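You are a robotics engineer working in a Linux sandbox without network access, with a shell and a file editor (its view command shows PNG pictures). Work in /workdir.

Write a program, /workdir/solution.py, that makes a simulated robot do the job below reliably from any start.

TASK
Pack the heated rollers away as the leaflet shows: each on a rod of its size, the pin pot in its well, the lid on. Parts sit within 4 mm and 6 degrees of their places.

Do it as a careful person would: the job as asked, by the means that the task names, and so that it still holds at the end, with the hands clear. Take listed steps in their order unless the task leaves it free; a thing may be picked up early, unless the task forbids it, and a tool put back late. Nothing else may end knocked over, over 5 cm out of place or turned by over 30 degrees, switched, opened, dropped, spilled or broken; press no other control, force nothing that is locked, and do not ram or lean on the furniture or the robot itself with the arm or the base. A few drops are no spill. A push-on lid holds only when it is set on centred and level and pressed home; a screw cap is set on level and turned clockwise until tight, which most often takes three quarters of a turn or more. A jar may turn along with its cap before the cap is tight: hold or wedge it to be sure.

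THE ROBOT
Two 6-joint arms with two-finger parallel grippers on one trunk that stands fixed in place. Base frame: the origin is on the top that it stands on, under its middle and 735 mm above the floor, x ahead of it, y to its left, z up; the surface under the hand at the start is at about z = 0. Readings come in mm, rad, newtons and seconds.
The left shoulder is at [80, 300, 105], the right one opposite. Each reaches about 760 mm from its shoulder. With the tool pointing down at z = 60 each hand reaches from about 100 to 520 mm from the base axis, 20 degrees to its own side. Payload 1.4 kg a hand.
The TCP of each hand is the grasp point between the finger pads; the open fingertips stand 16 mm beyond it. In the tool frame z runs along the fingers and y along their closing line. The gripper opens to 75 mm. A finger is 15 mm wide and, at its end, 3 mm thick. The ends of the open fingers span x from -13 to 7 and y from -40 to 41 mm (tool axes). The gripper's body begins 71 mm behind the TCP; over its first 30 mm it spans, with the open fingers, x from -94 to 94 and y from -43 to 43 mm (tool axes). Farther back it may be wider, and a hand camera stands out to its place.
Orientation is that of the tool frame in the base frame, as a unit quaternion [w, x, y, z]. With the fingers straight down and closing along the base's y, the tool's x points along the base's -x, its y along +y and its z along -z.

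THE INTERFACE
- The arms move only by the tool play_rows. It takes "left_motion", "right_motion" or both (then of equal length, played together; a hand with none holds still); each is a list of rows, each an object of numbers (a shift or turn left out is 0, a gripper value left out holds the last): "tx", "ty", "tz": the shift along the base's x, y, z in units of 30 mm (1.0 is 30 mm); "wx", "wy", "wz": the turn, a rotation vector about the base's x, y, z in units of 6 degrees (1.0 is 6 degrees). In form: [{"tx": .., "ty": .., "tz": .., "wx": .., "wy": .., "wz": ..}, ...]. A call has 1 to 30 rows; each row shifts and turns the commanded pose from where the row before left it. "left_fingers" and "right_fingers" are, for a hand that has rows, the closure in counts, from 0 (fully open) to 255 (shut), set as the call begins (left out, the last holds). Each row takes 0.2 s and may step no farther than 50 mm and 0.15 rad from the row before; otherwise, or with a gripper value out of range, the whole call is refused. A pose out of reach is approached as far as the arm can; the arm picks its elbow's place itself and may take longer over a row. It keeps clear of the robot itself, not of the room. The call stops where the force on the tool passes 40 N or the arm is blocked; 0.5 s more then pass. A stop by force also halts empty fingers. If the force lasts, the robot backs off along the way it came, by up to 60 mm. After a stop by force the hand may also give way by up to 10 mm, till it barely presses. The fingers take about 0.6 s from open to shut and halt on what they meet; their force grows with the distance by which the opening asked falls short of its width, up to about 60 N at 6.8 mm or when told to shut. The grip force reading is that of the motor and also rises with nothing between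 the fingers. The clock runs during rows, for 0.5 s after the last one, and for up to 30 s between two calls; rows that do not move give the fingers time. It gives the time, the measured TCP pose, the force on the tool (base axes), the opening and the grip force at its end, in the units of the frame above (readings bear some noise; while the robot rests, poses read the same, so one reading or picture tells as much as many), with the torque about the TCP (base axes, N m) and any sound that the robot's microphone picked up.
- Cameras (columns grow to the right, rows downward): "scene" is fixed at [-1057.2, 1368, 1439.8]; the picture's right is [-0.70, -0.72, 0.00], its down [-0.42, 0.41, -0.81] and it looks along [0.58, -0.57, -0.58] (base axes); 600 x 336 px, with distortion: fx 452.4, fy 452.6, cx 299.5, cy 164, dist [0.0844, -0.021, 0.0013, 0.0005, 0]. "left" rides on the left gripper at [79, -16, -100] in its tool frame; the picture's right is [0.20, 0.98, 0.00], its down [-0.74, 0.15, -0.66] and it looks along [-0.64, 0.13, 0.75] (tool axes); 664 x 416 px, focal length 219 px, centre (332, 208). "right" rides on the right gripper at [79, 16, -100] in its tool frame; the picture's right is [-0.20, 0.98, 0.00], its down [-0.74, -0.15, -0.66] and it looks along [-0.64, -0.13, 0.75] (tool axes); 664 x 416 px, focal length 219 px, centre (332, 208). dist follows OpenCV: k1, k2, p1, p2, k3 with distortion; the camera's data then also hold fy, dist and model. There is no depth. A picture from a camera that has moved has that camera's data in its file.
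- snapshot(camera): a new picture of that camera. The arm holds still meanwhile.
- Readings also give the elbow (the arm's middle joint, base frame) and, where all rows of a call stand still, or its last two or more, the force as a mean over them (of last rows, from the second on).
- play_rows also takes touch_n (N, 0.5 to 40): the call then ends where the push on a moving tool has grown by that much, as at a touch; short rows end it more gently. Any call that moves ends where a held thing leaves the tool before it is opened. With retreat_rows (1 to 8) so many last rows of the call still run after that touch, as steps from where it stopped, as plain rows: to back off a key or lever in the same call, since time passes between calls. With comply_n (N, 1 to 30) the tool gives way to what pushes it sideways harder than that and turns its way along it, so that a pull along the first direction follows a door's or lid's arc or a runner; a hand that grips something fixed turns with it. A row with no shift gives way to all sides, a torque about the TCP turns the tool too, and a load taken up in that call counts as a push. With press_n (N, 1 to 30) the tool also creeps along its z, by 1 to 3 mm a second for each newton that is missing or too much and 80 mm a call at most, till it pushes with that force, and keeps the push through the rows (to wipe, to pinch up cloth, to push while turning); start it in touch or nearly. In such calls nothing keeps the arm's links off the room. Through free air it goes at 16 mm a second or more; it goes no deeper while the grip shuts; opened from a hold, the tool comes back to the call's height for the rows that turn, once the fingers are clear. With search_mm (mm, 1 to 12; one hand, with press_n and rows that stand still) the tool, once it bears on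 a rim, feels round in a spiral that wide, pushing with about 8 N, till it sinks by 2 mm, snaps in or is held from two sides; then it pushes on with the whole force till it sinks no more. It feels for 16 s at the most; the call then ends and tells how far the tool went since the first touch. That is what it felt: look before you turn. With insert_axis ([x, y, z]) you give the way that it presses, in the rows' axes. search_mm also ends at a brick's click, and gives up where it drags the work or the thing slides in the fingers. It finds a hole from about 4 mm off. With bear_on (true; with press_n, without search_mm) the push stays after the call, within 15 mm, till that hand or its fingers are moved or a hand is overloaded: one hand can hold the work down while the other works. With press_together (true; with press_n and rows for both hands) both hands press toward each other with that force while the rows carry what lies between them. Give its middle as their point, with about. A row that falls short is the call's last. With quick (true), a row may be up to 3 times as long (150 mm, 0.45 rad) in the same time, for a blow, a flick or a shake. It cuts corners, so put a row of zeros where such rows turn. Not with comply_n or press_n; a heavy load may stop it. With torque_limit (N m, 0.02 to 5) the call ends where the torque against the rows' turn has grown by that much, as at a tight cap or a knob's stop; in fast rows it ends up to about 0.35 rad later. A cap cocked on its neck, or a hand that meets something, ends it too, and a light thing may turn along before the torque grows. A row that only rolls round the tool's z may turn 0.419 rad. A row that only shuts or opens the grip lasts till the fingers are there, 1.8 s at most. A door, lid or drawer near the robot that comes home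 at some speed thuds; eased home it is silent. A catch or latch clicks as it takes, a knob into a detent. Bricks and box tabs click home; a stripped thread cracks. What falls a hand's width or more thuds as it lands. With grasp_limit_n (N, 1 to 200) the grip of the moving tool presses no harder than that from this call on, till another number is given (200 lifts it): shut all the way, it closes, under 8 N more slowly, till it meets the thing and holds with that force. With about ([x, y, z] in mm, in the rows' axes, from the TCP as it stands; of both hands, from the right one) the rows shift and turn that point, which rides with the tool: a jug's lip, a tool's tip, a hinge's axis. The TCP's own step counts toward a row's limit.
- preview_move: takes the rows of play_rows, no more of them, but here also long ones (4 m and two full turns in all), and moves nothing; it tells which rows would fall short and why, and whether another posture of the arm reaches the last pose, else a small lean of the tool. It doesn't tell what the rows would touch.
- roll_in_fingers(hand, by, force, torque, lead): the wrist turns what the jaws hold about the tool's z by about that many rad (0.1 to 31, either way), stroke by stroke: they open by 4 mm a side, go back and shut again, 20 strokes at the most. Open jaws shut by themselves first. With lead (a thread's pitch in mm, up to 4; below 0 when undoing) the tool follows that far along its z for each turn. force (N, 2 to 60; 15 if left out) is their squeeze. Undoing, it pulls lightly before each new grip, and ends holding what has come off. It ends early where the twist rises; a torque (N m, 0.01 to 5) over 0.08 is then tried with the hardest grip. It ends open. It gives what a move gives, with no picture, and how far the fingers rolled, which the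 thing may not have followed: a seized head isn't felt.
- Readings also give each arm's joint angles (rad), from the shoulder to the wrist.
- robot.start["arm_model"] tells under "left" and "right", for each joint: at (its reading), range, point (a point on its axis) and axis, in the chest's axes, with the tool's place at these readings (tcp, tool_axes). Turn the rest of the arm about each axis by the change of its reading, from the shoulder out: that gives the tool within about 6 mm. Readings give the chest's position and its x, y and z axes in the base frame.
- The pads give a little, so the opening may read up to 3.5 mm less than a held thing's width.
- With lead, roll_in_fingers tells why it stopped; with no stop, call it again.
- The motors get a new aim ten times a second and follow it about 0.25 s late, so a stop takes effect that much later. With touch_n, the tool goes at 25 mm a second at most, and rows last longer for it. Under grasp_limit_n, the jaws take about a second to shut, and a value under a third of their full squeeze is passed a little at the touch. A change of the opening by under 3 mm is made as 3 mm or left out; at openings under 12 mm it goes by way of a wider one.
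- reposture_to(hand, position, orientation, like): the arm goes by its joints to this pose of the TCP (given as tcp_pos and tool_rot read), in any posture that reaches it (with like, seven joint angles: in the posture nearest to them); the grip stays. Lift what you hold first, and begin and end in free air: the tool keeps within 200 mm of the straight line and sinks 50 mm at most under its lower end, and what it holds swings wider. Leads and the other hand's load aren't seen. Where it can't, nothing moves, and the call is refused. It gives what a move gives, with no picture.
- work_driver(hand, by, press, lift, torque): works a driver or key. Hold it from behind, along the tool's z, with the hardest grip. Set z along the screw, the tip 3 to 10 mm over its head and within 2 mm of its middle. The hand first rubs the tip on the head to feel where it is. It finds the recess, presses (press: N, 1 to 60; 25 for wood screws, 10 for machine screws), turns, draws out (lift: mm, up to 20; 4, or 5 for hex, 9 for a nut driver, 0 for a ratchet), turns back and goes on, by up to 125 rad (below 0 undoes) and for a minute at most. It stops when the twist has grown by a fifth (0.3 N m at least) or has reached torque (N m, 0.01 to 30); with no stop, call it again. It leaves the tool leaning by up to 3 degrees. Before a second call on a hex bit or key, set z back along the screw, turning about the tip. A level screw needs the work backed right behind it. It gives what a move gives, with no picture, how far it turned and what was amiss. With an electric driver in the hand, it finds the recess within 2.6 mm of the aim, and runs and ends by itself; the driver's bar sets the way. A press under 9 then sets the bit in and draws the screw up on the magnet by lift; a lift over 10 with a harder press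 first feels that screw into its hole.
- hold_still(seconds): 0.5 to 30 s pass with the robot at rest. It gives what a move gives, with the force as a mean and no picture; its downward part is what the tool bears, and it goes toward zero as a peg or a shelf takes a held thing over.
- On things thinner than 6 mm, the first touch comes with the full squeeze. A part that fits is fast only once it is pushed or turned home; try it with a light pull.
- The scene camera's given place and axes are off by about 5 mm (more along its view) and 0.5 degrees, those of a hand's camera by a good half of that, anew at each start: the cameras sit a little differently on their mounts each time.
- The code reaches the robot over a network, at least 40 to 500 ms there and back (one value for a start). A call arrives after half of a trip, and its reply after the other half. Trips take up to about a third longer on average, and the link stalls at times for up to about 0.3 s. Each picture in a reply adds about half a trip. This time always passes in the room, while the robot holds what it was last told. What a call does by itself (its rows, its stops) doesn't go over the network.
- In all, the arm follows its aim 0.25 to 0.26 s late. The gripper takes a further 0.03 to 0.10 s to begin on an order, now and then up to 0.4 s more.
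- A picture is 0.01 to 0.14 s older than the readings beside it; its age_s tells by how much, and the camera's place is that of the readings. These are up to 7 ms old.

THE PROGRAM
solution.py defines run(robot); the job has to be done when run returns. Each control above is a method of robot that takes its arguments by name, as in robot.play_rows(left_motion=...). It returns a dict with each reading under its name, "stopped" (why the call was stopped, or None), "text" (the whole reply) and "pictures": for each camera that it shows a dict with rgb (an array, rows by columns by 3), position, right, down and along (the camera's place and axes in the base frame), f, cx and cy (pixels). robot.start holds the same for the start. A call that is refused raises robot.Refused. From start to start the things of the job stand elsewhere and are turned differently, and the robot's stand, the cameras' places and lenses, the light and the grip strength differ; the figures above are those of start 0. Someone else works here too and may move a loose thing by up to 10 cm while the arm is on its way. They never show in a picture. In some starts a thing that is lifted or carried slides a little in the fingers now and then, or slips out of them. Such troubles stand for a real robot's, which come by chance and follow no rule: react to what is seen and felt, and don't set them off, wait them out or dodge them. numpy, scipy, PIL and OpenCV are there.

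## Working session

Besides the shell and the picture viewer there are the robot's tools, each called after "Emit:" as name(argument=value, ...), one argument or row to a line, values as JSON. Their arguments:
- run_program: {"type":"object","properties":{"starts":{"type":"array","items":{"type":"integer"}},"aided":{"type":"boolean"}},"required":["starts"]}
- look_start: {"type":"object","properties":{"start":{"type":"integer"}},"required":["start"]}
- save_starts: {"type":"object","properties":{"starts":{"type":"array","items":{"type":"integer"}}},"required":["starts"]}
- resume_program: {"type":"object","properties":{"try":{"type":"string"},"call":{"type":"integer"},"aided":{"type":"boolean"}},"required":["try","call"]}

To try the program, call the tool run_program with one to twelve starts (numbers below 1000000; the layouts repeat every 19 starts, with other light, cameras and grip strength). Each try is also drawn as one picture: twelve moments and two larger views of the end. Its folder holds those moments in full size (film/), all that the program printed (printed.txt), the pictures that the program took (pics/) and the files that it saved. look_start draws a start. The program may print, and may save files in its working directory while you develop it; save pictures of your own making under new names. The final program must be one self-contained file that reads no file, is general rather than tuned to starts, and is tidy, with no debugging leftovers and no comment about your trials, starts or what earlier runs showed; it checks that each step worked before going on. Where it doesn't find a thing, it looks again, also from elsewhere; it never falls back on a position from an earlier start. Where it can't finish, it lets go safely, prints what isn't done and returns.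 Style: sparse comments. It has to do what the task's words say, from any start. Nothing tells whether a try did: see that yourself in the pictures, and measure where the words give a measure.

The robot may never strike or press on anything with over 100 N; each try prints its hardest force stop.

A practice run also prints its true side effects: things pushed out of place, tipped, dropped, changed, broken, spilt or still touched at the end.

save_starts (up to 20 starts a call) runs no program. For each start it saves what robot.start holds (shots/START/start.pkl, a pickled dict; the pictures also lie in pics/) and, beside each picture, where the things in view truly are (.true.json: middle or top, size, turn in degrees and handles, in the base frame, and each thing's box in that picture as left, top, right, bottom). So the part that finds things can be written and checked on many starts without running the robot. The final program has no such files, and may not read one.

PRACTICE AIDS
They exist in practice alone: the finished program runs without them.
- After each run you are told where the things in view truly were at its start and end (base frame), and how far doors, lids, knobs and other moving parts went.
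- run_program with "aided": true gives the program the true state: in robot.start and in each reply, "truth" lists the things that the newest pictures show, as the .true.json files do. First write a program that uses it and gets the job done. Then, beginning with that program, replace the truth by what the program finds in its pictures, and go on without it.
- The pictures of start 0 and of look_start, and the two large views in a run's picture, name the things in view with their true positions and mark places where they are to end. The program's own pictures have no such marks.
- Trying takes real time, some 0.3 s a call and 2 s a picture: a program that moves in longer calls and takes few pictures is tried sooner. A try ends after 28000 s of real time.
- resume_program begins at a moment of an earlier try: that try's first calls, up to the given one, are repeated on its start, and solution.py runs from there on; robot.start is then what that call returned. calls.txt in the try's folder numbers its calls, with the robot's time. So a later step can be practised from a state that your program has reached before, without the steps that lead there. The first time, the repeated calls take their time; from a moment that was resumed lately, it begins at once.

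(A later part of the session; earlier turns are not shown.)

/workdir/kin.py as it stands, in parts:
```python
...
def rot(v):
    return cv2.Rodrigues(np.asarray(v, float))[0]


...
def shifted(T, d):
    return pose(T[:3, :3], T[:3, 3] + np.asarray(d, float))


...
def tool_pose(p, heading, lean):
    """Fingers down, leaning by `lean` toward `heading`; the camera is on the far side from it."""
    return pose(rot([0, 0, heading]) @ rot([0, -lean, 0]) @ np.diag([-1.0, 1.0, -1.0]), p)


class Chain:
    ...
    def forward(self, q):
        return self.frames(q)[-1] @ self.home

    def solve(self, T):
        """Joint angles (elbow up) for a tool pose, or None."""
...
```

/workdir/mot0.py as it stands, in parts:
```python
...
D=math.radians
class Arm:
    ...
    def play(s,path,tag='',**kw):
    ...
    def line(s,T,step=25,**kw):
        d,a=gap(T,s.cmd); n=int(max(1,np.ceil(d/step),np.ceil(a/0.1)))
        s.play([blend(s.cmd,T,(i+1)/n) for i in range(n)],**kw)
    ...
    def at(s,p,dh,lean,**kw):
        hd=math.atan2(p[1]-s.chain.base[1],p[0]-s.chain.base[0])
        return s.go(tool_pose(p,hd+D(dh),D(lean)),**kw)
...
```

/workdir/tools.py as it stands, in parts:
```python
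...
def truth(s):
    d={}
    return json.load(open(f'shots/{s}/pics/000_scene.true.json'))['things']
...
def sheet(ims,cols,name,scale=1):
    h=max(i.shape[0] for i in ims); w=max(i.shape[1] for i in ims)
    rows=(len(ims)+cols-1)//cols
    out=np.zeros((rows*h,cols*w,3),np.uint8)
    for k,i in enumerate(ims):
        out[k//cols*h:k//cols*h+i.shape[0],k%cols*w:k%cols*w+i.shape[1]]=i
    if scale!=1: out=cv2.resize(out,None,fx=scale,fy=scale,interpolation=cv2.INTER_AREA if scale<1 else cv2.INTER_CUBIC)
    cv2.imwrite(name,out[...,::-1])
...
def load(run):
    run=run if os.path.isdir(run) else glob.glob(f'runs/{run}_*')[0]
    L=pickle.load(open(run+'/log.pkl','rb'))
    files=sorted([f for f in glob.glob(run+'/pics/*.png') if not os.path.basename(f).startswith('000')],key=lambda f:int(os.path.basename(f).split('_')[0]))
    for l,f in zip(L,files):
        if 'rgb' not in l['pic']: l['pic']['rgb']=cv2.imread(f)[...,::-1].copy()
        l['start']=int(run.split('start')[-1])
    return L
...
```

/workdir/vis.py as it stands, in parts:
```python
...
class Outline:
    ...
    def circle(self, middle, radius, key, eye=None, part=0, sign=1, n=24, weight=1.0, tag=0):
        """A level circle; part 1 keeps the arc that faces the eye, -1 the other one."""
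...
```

```bash
cd /workdir; cat kinerr.py; cat ba.py; ls runs; ls runs/005_start0 runs/005_start0/pics; python -c "
import json
from tools import *
for t in truth(0): print({k:v for k,v in t.items()})
"
```

```text
from geo_p import *
import geo_h
from scipy.optimize import least_squares
G=geo_h.G;G.update({'px': 115.0, 'py': 64, 'pz': 42, 'lz': 36.5, 'x0': -82, 'x1': -25, 'x2': 27, 'ry': 31, 'r0': 7.85, 'r1': 6.35, 'r2': 4.85, 'top': 94.7, 'ch': -.2, 'wx': 81, 'ro': 24.85, 'ri': 20.3, 'wz': 55.7})
np.set_printoptions(suppress=True,linewidth=200)
for s in [4,0,1,2,5,7,9,10,11,13,16,17]:
    st=start(s);chest=pose(np.array(st['chest axes']).T,st['chest position'])
    for h in ['left','right']:
        c=Chain(st['arm_model'][h],chest);obs=[]
        for l in logs:
            if l['start']!=s or l['hand']!=h: continue
            v=mkview(l);H=TP(l,'roller heater')
            if H is None: continue
            f=hunt(v,geo_h.shape,H,spread(7,3,v.tool[:3,3],H[:3,3]))
            if f.score>.72 and f.mass>110:
                D_=H@inv(f.T);obs.append((c.solve(v.tool),v.tool,D_@v.tool))
        if not obs: continue
        E=np.array([np.r_[(B[:3,3]-A[:3,3]),np.degrees(A[:3,:3].T@rotvec(B[:3,:3]@A[:3,:3].T))] for q,A,B in obs])
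        def res(x):
            r=[]
            for q,A,B in obs:
                T=c.forward(q+np.radians(x[:6]))@pose(None,x[6:9])
                r.append(np.r_[B[:3,3]-T[:3,3],np.degrees(A[:3,:3].T@rotvec(B[:3,:3]@T[:3,:3].T))])
            return np.array(r)
        x=least_squares(lambda x:np.r_[(res(x)/[1.5,1.5,1.5,.4,.4,.4]).ravel(),x/2],np.zeros(9)).x
        print(s,h,len(obs),'mean',E.mean(0).round(1),'off',x.round(1),'res',np.sqrt((res(x)**2).mean(0)).round(1))
        if s==4:
            for (q,_,_),r in zip(obs,res(x)): print('    ',q.round(2),r.round(1))
from tools import *
def bundle(items,shape,G,free,iters=12,verbose=True):
    """items: list of [view,T,prior,cov,drums]"""
    for it in range(iters):
        sig=max(0.7,2.5*0.8**it)
        n=len(free);A=np.eye(n)*0.02;b=np.zeros(n);keep=[]
        for item in items:
            v,T,prior,cov,drums=item
            eye=apply(inv(T),v.eye)
            full=shape(eye,G,True);vis=shape(eye,G)
            tr=Traced(v,lambda e:vis,T,drums); tr.seek(int(2.5*sig+1))
            idx=[np.argmin(np.abs(full[:,:3]-p).sum(1)) for p in tr.local]
            about=prior[:3,3];J=tr.slopes(about);K=[]
            for k in free:
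                g=dict(G);g[k]+=1e-4
                f2=shape(eye,g,True)
                if len(f2)!=len(full): g[k]-=2e-4;f2=shape(eye,g,True);d=(full-f2)[idx,:3]/1e-4
                else: d=(f2-full)[idx,:3]/1e-4
                K.append((J[:,:3]*(d@T[:3,:3].T)).sum(1))
            K=np.array(K).T
            p=tr.strength*np.exp(-.5*(tr.offset/sig)**2);tot=p.sum(1)+1e-9
            w=tr.weight*tot/(tot+.15);r=(p*tr.offset).sum(1)/tot
            S=np.linalg.inv(cov);away=twist_between(prior,T,about)
            Hpp=(J.T*w)@J+S;Hpg=(J.T*w)@K;bp=J.T@(w*r)-S@away
            Hi=np.linalg.inv(Hpp)
            A+=(K.T*w)@K-Hpg.T@Hi@Hpg;b+=K.T@(w*r)-Hpg.T@Hi@bp
            keep.append((Hi,Hpg,bp,np.sqrt((w*r*r).sum()/w.sum())))
        d=np.linalg.solve(A,b)
        for k,x in zip(free,d): G[k]+=x
        for item,(Hi,Hpg,bp,_) in zip(items,keep): item[1]=twisted(item[1],Hi@(bp-Hpg@d),item[2][:3,3])
    if verbose: print({k:round(float(x),2) for k,x in G.items()},'rms',np.mean([k[3] for k in keep]).round(3))
002_start1
003_start4
004_start4
005_start0
005_start1
005_start10
005_start11
005_start13
005_start16
005_start17
005_start2
005_start3
005_start5
005_start7
005_start9
runs/005_start0:
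calls.txt
film
film.png
log.pkl
pics
printed.txt
solution.py

runs/005_start0/pics:
000_left.json
000_left.png
000_right.json
000_right.png
000_scene.json
000_scene.png
004_left.json
004_left.png
007_left.json
007_left.png
009_left.json
009_left.png
011_left.json
011_left.png
014_left.json
014_left.png
018_left.json
018_left.png
020_left.json
020_left.png
024_right.json
024_right.png
026_right.json
026_right.png
028_right.json
028_right.png
031_right.json
031_right.png
035_right.json
035_right.png
037_right.json
037_right.png
039_right.json
039_right.png
{'name': 'roller heater', 'centre': [342.0, 173.0, 48.0], 'size': [250.0, 148.0, 96.0], 'yaw': -99.0, 'tilt': 0, 'foot_top_z': [0.0, 96.0], 'box': [248, 165, 304, 200]}
{'name': 'large hair roller', 'centre': [399.0, -100.0, 35.0], 'size': [38.0, 38.0, 62.0], 'yaw': -91.0, 'tilt': 0, 'foot_top_z': [4.0, 66.0], 'box': [302, 148, 309, 161]}
{'name': 'large hair roller', 'centre': [265.0, -222.0, 22.0], 'size': [38.0, 38.0, 62.0], 'yaw': -169.0, 'tilt': 90, 'foot_top_z': [-1.0, 46.0], 'box': [332, 152, 344, 162]}
{'name': 'medium hair roller', 'centre': [395.0, -236.0, 35.0], 'size': [32.0, 32.0, 62.0], 'yaw': -91.0, 'tilt': 0, 'foot_top_z': [4.0, 66.0], 'box': [320, 138, 326, 151]}
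{'name': 'medium hair roller', 'centre': [325.0, -99.0, 35.0], 'size': [32.0, 32.0, 62.0], 'yaw': -91.0, 'tilt': 0, 'foot_top_z': [4.0, 66.0], 'box': [312, 153, 318, 166]}
{'name': 'small hair roller', 'centre': [402.0, -168.0, 35.0], 'size': [26.0, 26.0, 62.0], 'yaw': -91.0, 'tilt': 0, 'foot_top_z': [4.0, 66.0], 'box': [312, 143, 316, 154]}
{'name': 'small hair roller', 'centre': [254.0, -114.0, 17.0], 'size': [26.0, 26.0, 62.0], 'yaw': -11.0, 'tilt': 90, 'foot_top_z': [1.0, 33.0], 'box': [320, 162, 332, 171]}
{'name': 'hair pin pot', 'centre': [333.0, -195.0, 31.0], 'size': [41.0, 41.0, 54.0], 'yaw': -91.0, 'tilt': 0, 'foot_top_z': [4.0, 58.0], 'box': [323, 147, 330, 158]}
{'name': 'roller heater lid', 'centre': [365.0, 472.0, 53.0], 'size': [238.0, 136.0, 106.0], 'yaw': -45.0, 'tilt': 0, 'foot_top_z': [0.0, 106.0], 'box': [205, 181, 243, 227]}
{'name': 'roller tray', 'centre': [328.0, -165.0, 8.0], 'size': [240.0, 250.0, 16.0], 'yaw': -91.0, 'tilt': 0, 'foot_top_z': [0.0, 16.0], 'box': [293, 142, 353, 177]}
{'name': 'roller leaflet', 'centre': [582.0, 61.0, 133.0], 'size': [420.0, 193.0, 265.0], 'yaw': -88.0, 'tilt': 0, 'foot_top_z': [0.0, 265.0], 'box': [222, 99, 300, 181]}
```

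```bash
cd /workdir; python -c "
from tools import *
ims=[]
for r in ['runs/005_start0','runs/005_start5']:
    L=load(r)
    ims+=[l['pic']['rgb'][::-1,::-1] for l in L if l['tag'] in('survey',)]
sheet(ims,3,'v/a.png',0.8)
"
```

```text
(no output)
```

View /workdir/v/a.png

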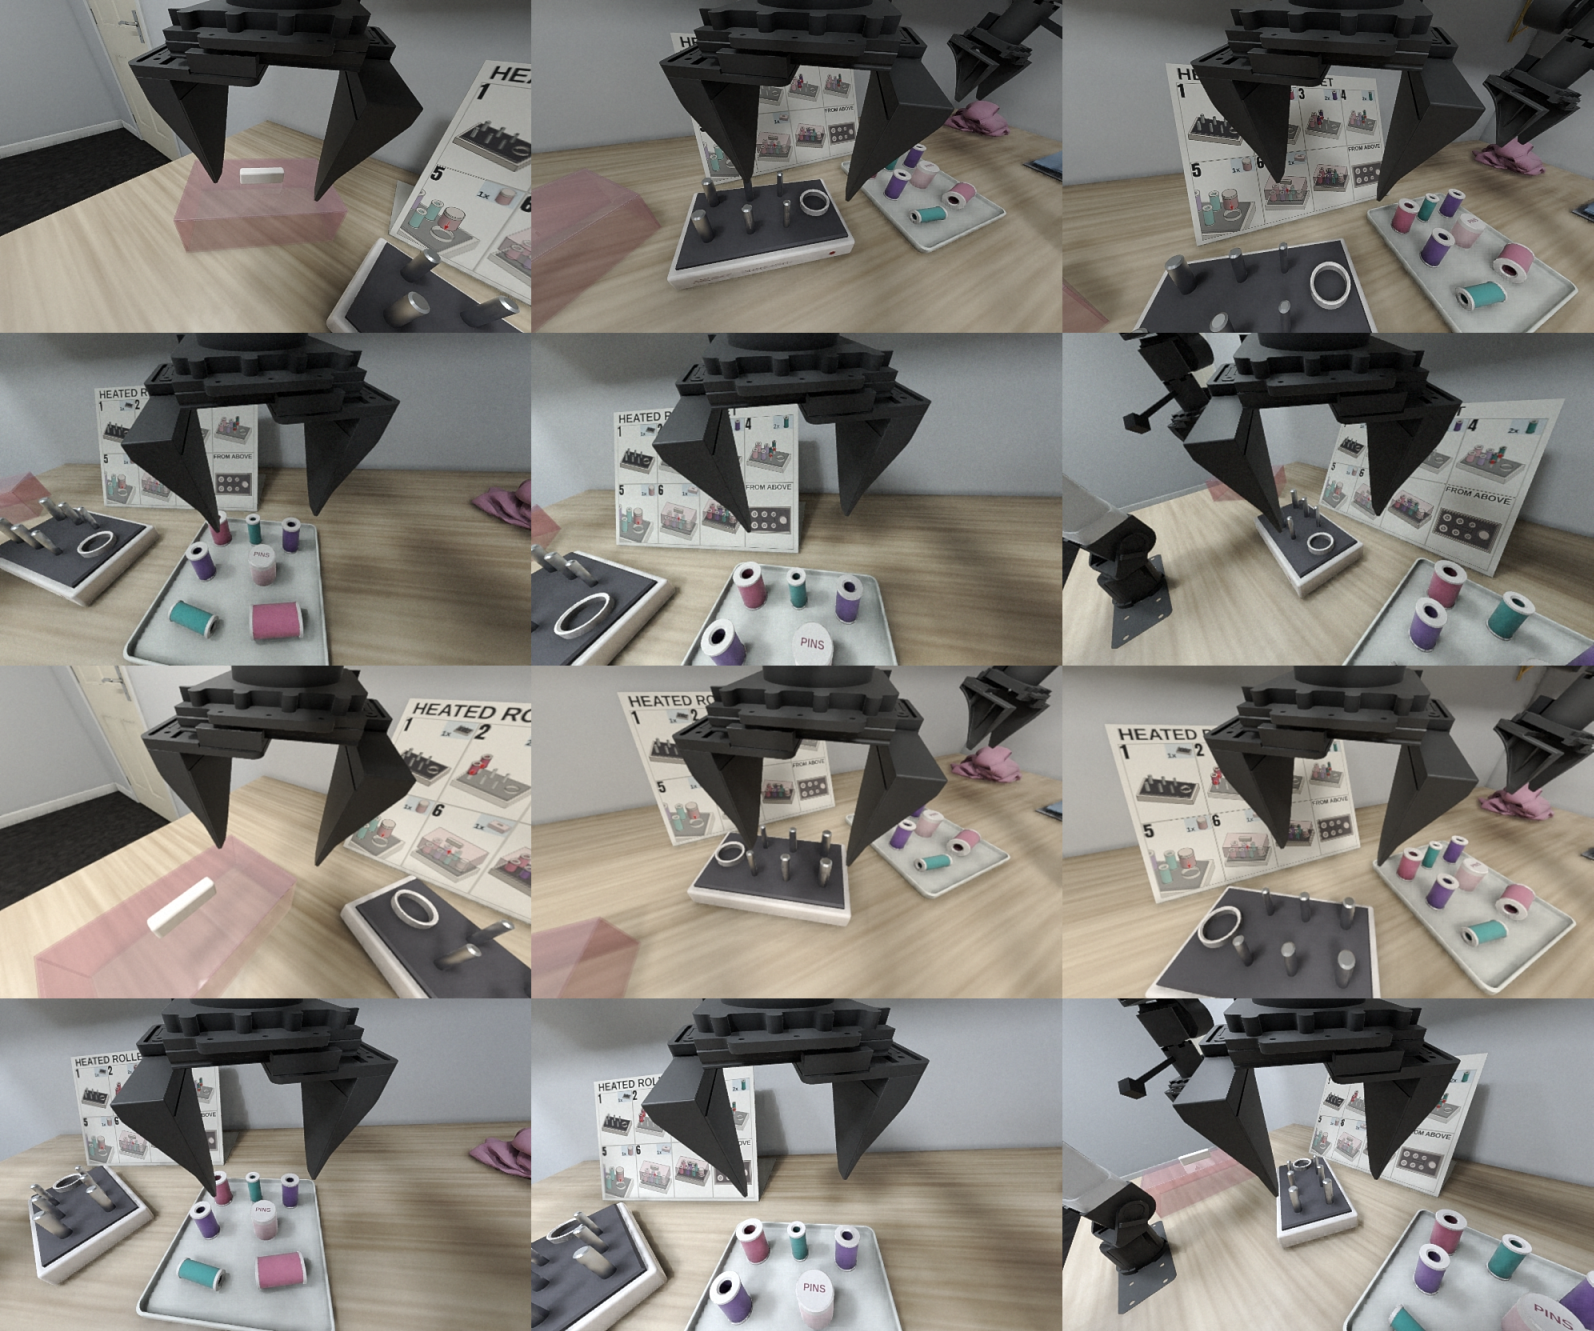

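```bash
cd /workdir; cat > lay.py <<'E'
from tools import *
import matplotlib
E
python -c "import matplotlib" ; python - <<'E'
from tools import *
ims=[]
for s in range(19):
    im=np.full((330,520,3),255,np.uint8)
    f=lambda p:(int(300-p[1]*.4),int(310-p[0]*.4))
    for t in truth(s):
        n=t['name'];c=np.array(t['centre']);R=rot([0,0,np.radians(t['yaw'])])
        col={'l':(220,60,120),'m':(120,60,200),'s':(0,170,160),'h':(200,150,150)}.get(n[0],(0,0,0))
        if 'hair' in n and t['tilt']<45: cv2.circle(im,f(c),int(t['size'][0]*.2),col,-1);continue
        sx,sy=t['size'][:2]
        if 'hair' in n: sy=62
        P=np.array([f(c+R@[a*sx/2,b*sy/2,0]) for a,b in((1,1),(1,-1),(-1,-1),(-1,1))])
        cv2.polylines(im,[P],True,(255,100,100) if 'lid' in n else col,1)
        if n=='roller heater':
            for x,r in((-82,8),(-25,6.5),(27,5)):
                for y in(31,-31): cv2.circle(im,f(c+R@[x,y,0]),int(r*.5),(0,0,0),-1)
            cv2.circle(im,f(c+R@[81,0,0]),10,(0,0,0),1)
    for y in(300,-300):
        cv2.circle(im,f([60,y]),16,(0,0,255),1)
        for r in (345,500,600): cv2.circle(im,f([60,y]),int(r*.4),(200,200,255),1)
    cv2.circle(im,f([15,0]),18,(0,0,255),1)
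    cv2.putText(im,str(s),(5,20),0,.7,(0,0,0),2)
    ims.append(im)
sheet(ims,4,'v/a.png',0.9)
E
```

```text
Traceback (most recent call last):
  File "<string>", line 1, in <module>
    import matplotlib
ModuleNotFoundError: No module named 'matplotlib'
Traceback (most recent call last):
  File "<stdin>", line 7, in <module>
KeyError: 'yaw'
```

View /workdir/v/a.png

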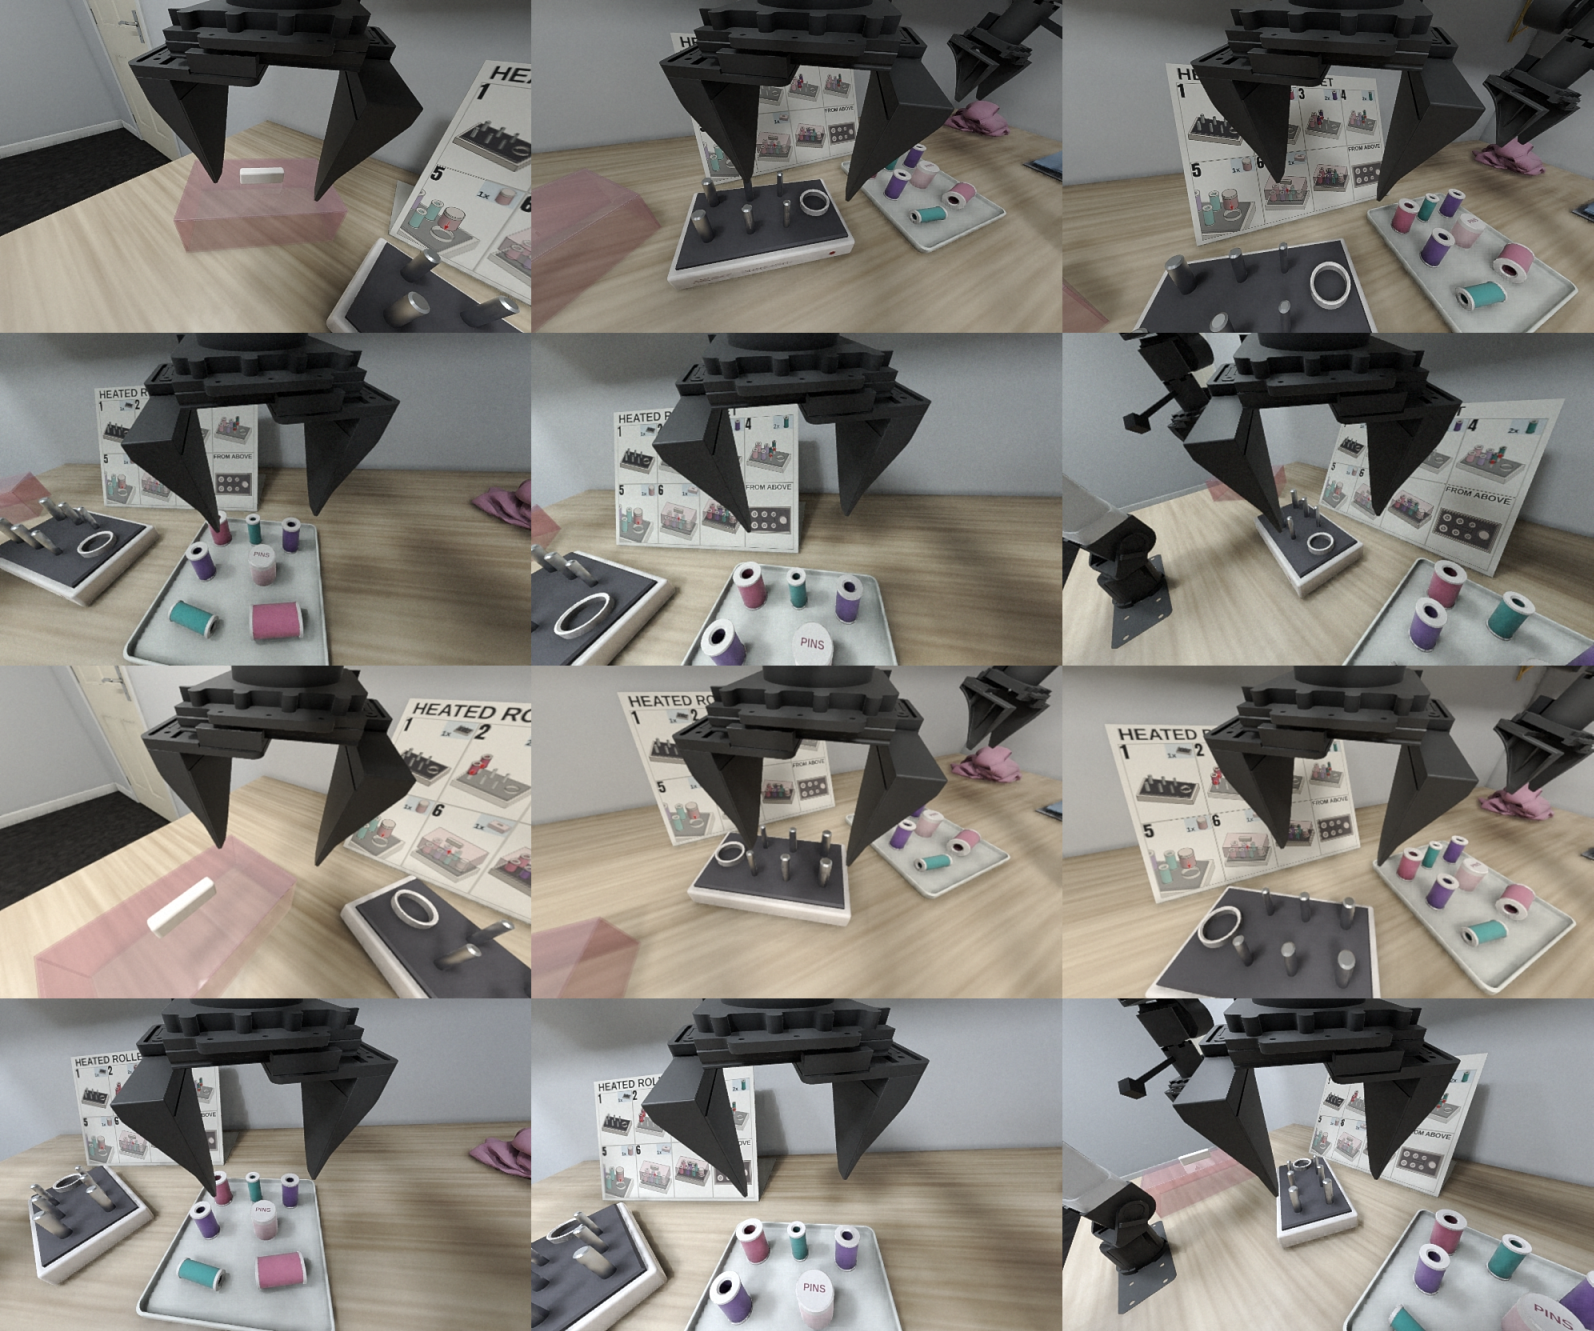

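```bash
cd /workdir; cat > lay.py <<'E'
from tools import *
ims=[]
for s in range(19):
    im=np.full((330,520,3),255,np.uint8)
    f=lambda p:(int(300-p[1]*.4),int(310-p[0]*.4))
    for t in truth(s):
        if 'yaw' not in t: print(s,t);continue
        n=t['name'];c=np.array(t['centre']);R=rot([0,0,np.radians(t['yaw'])])
        col={'l':(220,60,120),'m':(120,60,200),'s':(0,170,160),'h':(200,150,150)}.get(n[0],(0,0,0))
        if 'hair' in n and t['tilt']<45: cv2.circle(im,f(c),int(t['size'][0]*.2),col,-1);continue
        sx,sy=t['size'][:2]
        if 'hair' in n: sy=62
        P=np.array([f(c+R@[a*sx/2,b*sy/2,0]) for a,b in((1,1),(1,-1),(-1,-1),(-1,1))])
        cv2.polylines(im,[P],True,(255,100,100) if 'lid' in n else col,1)
        if n=='roller heater':
            for x,r in((-82,8),(-25,6.5),(27,5)):
                for y in(31,-31): cv2.circle(im,f(c+R@[x,y,0]),int(r*.5),(0,0,0),-1)
            cv2.circle(im,f(c+R@[81,0,0]),10,(0,0,0),1)
    for y in(300,-300):
        cv2.circle(im,f([60,y]),16,(0,0,255),1)
        for r in (345,500,600): cv2.circle(im,f([60,y]),int(r*.4),(200,200,255),1)
    cv2.circle(im,f([15,0]),18,(0,0,255),1)
    cv2.putText(im,str(s),(5,20),0,.7,(0,0,0),2)
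    ims.append(im)
sheet(ims,4,'v/lay.png',0.9)
E
python lay.py | cut -c1-200 | head
```

```text
2 {'name': 'pink pyjama shorts', 'centre': [522.0, -709.0, 34.0], 'corners': [[429.0, -635.0, 34.0], [484.0, -858.0, 2.0], [603.0, -833.0, 3.0], [577.0, -604.0, 1.0]], 'top_z': 115.0, 'own_corners': [
16 {'name': 'pink pyjama shorts', 'centre': [522.0, -659.0, 34.0], 'corners': [[429.0, -585.0, 34.0], [484.0, -808.0, 2.0], [603.0, -783.0, 3.0], [577.0, -554.0, 1.0]], 'top_z': 115.0, 'own_corners': 
```

View /workdir/v/lay.png

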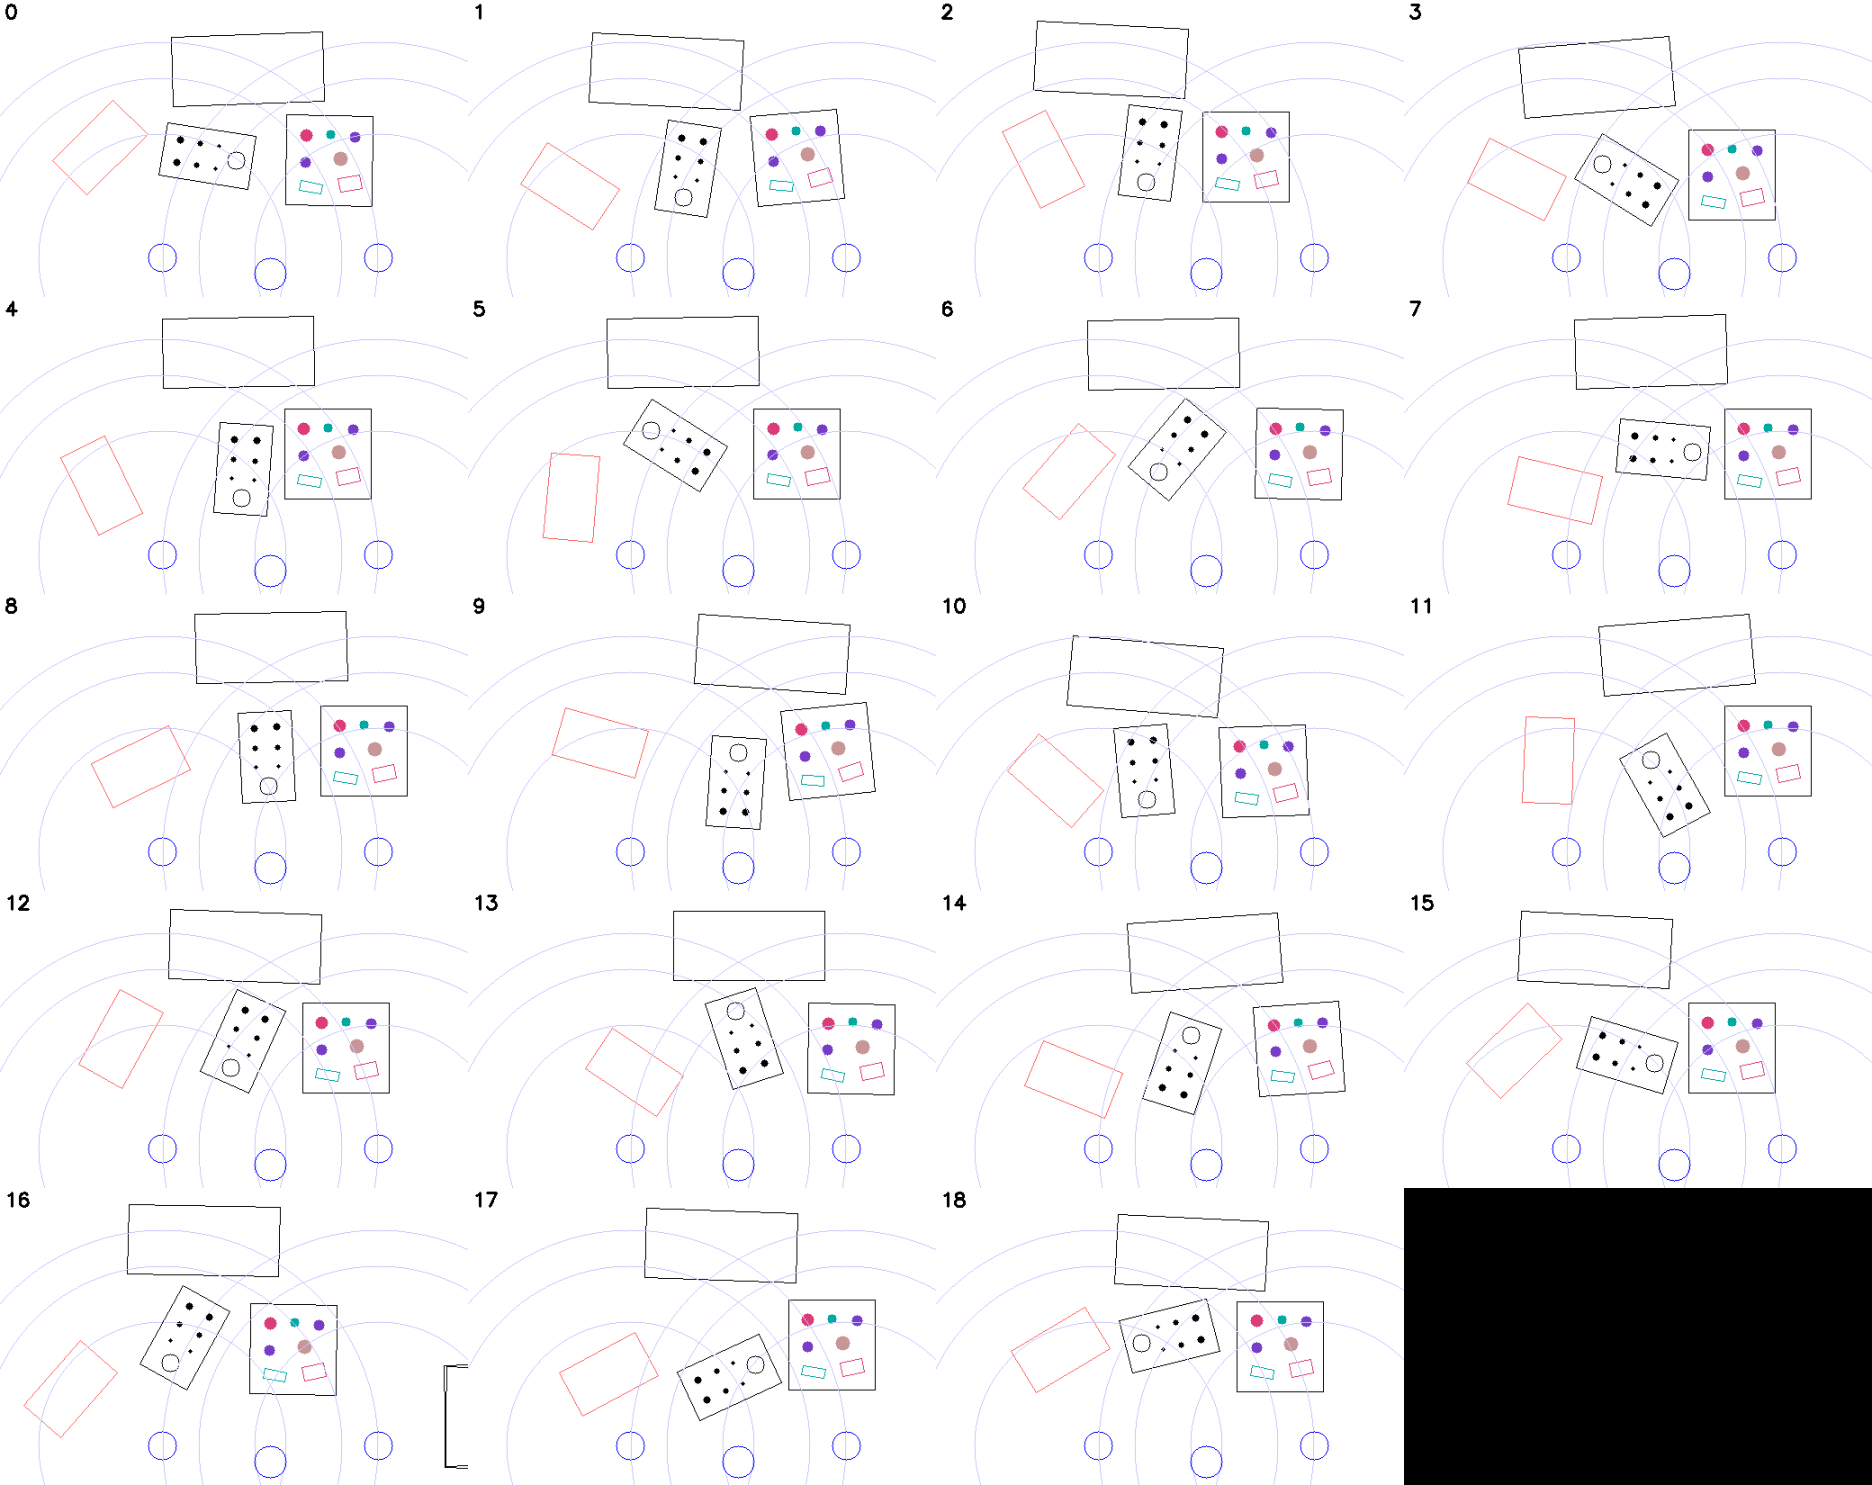

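```bash
cd /workdir; cat > exp.py <<'E'
import io,contextlib
def main(robot):
    R=Arm(robot,'right');rec=[]
    def note(tag):
        rec.append(dict(tag=tag,cmd=R.cmd.copy(),T=R.T.copy(),q=R.q.copy(),qc=R.chain.solve(R.cmd),F=R.last['right_force'],t=R.last['clock']))
    rng=np.random.default_rng(1)
    with contextlib.redirect_stdout(io.StringIO()):
        R.line(tool_pose([380,-297,195],0,D(20)))
        for p,lean in (([280,-250,170],20),([330,40,190],30),([200,-330,120],20)):
            R.at(p,0,lean);note('at')
            R.play([R.cmd]*5);note('still')
            for ax in range(3):
                for sg in (1,1,1,1,1,-1,-1,-1,-1,-1,-1,-1):
                    R.play([shifted(R.cmd,np.eye(3)[ax]*sg*1.5)]);note('ax%d%+d'%(ax,sg))
            for k in range(12):
                q=R.chain.solve(R.cmd)+rng.choice([-1,1],6)*.035
                R.play([R.chain.forward(q)]);note('rand')
    pickle.dump(rec,open('rec.pkl','wb'))
    R.at([170,-330,40],0,20)
    R.line(shifted(R.cmd,[0,0,-55]),step=5,touch_n=10,tag='touch')
    print(R.last['text'])
    R.play([R.cmd]*3,tag='still')
    R.line(shifted(R.cmd,[0,0,30]),tag='up30')
E
cat kin.py mot0.py exp.py > solution.py
```

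```text
(no output)
```

Emit:
run_program(
  starts=[0,1],
  aided=true,
)

```text
start 0: the program ran to its end; ended at 133 s after 155 calls; force stops 0; side effects: none; picture: runs/006_start0/film.png
truly, at the start (base frame, mm): roller heater middle [342.0, 173.0, 48.0], turned -99.0 degrees; large hair roller middle [399.0, -100.0, 35.0], turned -91.0 degrees; large hair roller middle [265.0, -222.0, 22.0], turned -169.0 degrees; medium hair roller middle [395.0, -236.0, 35.0], turned -91.0 degrees; medium hair roller middle [325.0, -99.0, 35.0], turned -91.0 degrees; small hair roller middle [402.0, -168.0, 35.0], turned -91.0 degrees; small hair roller middle [254.0, -114.0, 17.0], turned -11.0 degrees; hair pin pot middle [333.0, -195.0, 31.0], turned -91.0 degrees; roller heater lid middle [365.0, 472.0, 53.0], turned -45.0 degrees; roller tray middle [328.0, -165.0, 8.0], turned -91.0 degrees; roller leaflet middle [582.0, 61.0, 133.0], turned -88.0 degrees
truly, at the end (base frame, mm): roller heater middle [342.0, 173.0, 48.0], turned -99.0 degrees; large hair roller middle [399.0, -100.0, 35.0], turned -91.0 degrees; large hair roller middle [265.0, -222.0, 22.0], turned -169.0 degrees; medium hair roller middle [395.0, -236.0, 35.0], turned -91.0 degrees; medium hair roller middle [325.0, -99.0, 35.0], turned -91.0 degrees; small hair roller middle [402.0, -168.0, 35.0], turned -91.0 degrees; small hair roller middle [254.0, -114.0, 17.0], turned -11.0 degrees; hair pin pot middle [333.0, -195.0, 31.0], turned -91.0 degrees; roller heater lid middle [365.0, 472.0, 53.0], turned -45.0 degrees; roller tray middle [328.0, -165.0, 8.0], turned -91.0 degrees; roller leaflet middle [582.0, 61.0, 133.0], turned -88.0 degrees; folded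 shorts middle [136.0, -748.0, 8.0], turned -91.0 degrees; folded shorts middle [144.0, -745.0, 24.0], turned -89.0 degrees
 right [ 170. -330.   40.] err [  3.4 -16.6  80.4] [-6.3  5.   6.7] None [1.2, 0.4, 1.4] 75.0 0.1 129.5 ["right hand out of reach, approached as far as the arm can: row 1 (row 1: the arm would meet the robot's body; short by 21.0 mm and 0.052 rad)"]
touch right [ 170. -330.  -15.] err [  3.  -16.6 134.4] [-6.3  5.   6.7] None [1.1, 1.0, 1.6] 75.0 0.1 130.3 ["right hand out of reach, approached as far as the arm can: row 1 (row 1: the arm would meet the robot's body; short by 5.0 mm and 0.0 rad)"]
clock: 130.3
left_tcp_pos: [398.9, 296.5, 132.5]
left_tool_rot: [0.003, -0.004, 1.0, -0.004]
left_force: [0.2, 0.1, 0.1]
left_torque: [0.01, 0.02, 0.02]
left_width: 75.0
left_grasp_force: 0.0
left_joint angles: [0.005, 0.433, 0.0, 1.265, 1.436, 1.562, 0.012]
left_elbow: [191.1, 299.0, 345.1]
right_tcp_pos: [173.0, -346.6, 119.4]
right_tool_rot: [0.137, 0.063, 0.986, -0.072]
right_force: [1.1, 1.0, 1.6]
right_torque: [0.02, 0.03, -0.04]
right_width: 75.0
right_grasp_force: 0.1
right_joint angles: [-0.216, -0.714, 0.0, 2.3, 1.262, 1.672, -0.103]
right_elbow: [-89.0, -267.0, 305.1]
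right hand out of reach, approached as far as the arm can: row 1 (row 1: the arm would meet the robot's body; short by 5.0 mm and 0.0 rad)
right joints allow a turn about the tool's z of: [1.92, -1.571]
chest position: [-0.0, 0.1, 104.9]
chest axes: [[1.0, 0.0, 0.0], [0.0, 1.0, 0.0], [0.0, 0.0, 1.0]]
still right [ 170. -330.  -15.] err [  2.9 -16.7 134.2] [-6.3  5.   6.7] None [0.7, 1.4, 1.6] 75.0 0.1 131.5 []
up30 right [ 170. -330.   15.] err [  7.4 -17.9 133.2] [-6.7  4.   6.4] None [-1.2, 0.6, -1.3] 75.0 0.0 132.5 []

start 1: the program ran to its end; ended at 153 s after 155 calls; force stops 0; side effects: none; picture: runs/006_start1/film.png
truly, at the start (base frame, mm): roller heater middle [306.0, 139.0, 48.0], turned 171.0 degrees; large hair roller middle [401.0, -93.0, 35.0], turned -85.0 degrees; large hair roller middle [281.0, -228.0, 22.0], turned -163.0 degrees; medium hair roller middle [412.0, -228.0, 35.0], turned -85.0 degrees; medium hair roller middle [327.0, -99.0, 35.0], turned -85.0 degrees; small hair roller middle [411.0, -160.0, 35.0], turned -85.0 degrees; small hair roller middle [259.0, -122.0, 17.0], turned -5.0 degrees; hair pin pot middle [346.0, -194.0, 31.0], turned -85.0 degrees; roller heater lid middle [257.0, 466.0, 53.0], turned 57.0 degrees; roller tray middle [337.0, -165.0, 8.0], turned -85.0 degrees; roller leaflet middle [577.0, 198.0, 133.0], turned -93.0 degrees
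truly, at the end (base frame, mm): roller heater middle [249.0, 62.0, 48.0], turned 163.0 degrees; large hair roller middle [399.0, -100.0, 35.0], turned -84.0 degrees; large hair roller middle [275.0, -237.0, 23.0], turned -162.0 degrees; medium hair roller middle [411.0, -235.0, 35.0], turned -84.0 degrees; medium hair roller middle [326.0, -106.0, 35.0], turned -85.0 degrees; small hair roller middle [410.0, -166.0, 35.0], turned -85.0 degrees; small hair roller middle [258.0, -129.0, 17.0], turned -4.0 degrees; hair pin pot middle [345.0, -200.0, 31.0], turned -84.0 degrees; roller heater lid middle [257.0, 466.0, 53.0], turned 57.0 degrees; roller leaflet middle [577.0, 198.0, 133.0], turned -93.0 degrees; roller tray middle [336.0, -179.0, 8.0], turned -84.0 degrees; folded shorts middle [136.0, -748.0, 8.0], turned -91.0 degrees; folded shorts middle [144.0, -745.0, 24.0], turned -89.0 degrees
 right [ 170. -330.   40.] err [  2.8 -16.1  79. ] [-6.2  5.3  6.6] None [0.7, 0.2, 1.4] 74.9 0.0 149.7 ["right hand out of reach, approached as far as the arm can: row 1 (row 1: the arm would meet the robot's body; short by 21.0 mm and 0.052 rad)"]
touch right [ 170. -330.  -15.] err [  3.1 -16.2 134. ] [-6.2  5.2  6.6] None [0.9, -0.1, 0.8] 74.9 0.1 150.6 ["right hand out of reach, approached as far as the arm can: row 1 (row 1: the arm would meet the robot's body; short by 5.0 mm and 0.0 rad)"]
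clock: 150.6
left_tcp_pos: [399.0, 296.2, 120.6]
left_tool_rot: [0.003, -0.003, 1.0, -0.004]
left_force: [-0.6, -0.5, 0.7]
left_torque: [0.03, 0.03, -0.01]
left_width: 74.9
left_grasp_force: 0.0
left_joint angles: [0.005, 0.429, 0.0, 1.318, 1.388, 1.564, 0.012]
left_elbow: [190.0, 299.1, 345.1]
right_tcp_pos: [173.1, -346.2, 119.0]
right_tool_rot: [0.136, 0.064, 0.986, -0.072]
right_force: [0.9, -0.1, 0.8]
right_torque: [0.04, 0.05, -0.02]
right_width: 74.9
right_grasp_force: 0.1
right_joint angles: [-0.216, -0.712, 0.0, 2.3, 1.262, 1.67, -0.101]
right_elbow: [-89.1, -267.3, 304.9]
right hand out of reach, approached as far as the arm can: row 1 (row 1: the arm would meet the robot's body; short by 5.0 mm and 0.0 rad)
right joints allow a turn about the tool's z of: [1.92, -1.571]
chest position: [0.1, 0.1, 105.0]
chest axes: [[1.0, 0.0, 0.0], [0.0, 1.0, 0.0], [0.0, 0.0, 1.0]]
still right [ 170. -330.  -15.] err [  3.1 -16.2 133.9] [-6.2  5.2  6.6] None [1.3, 0.1, 2.0] 74.9 0.1 151.9 []
up30 right [ 170. -330.   15.] err [  8.  -17.  133.2] [-6.5  4.   6.6] None [0.0, 0.5, -1.7] 74.9 0.0 153.1 []
```

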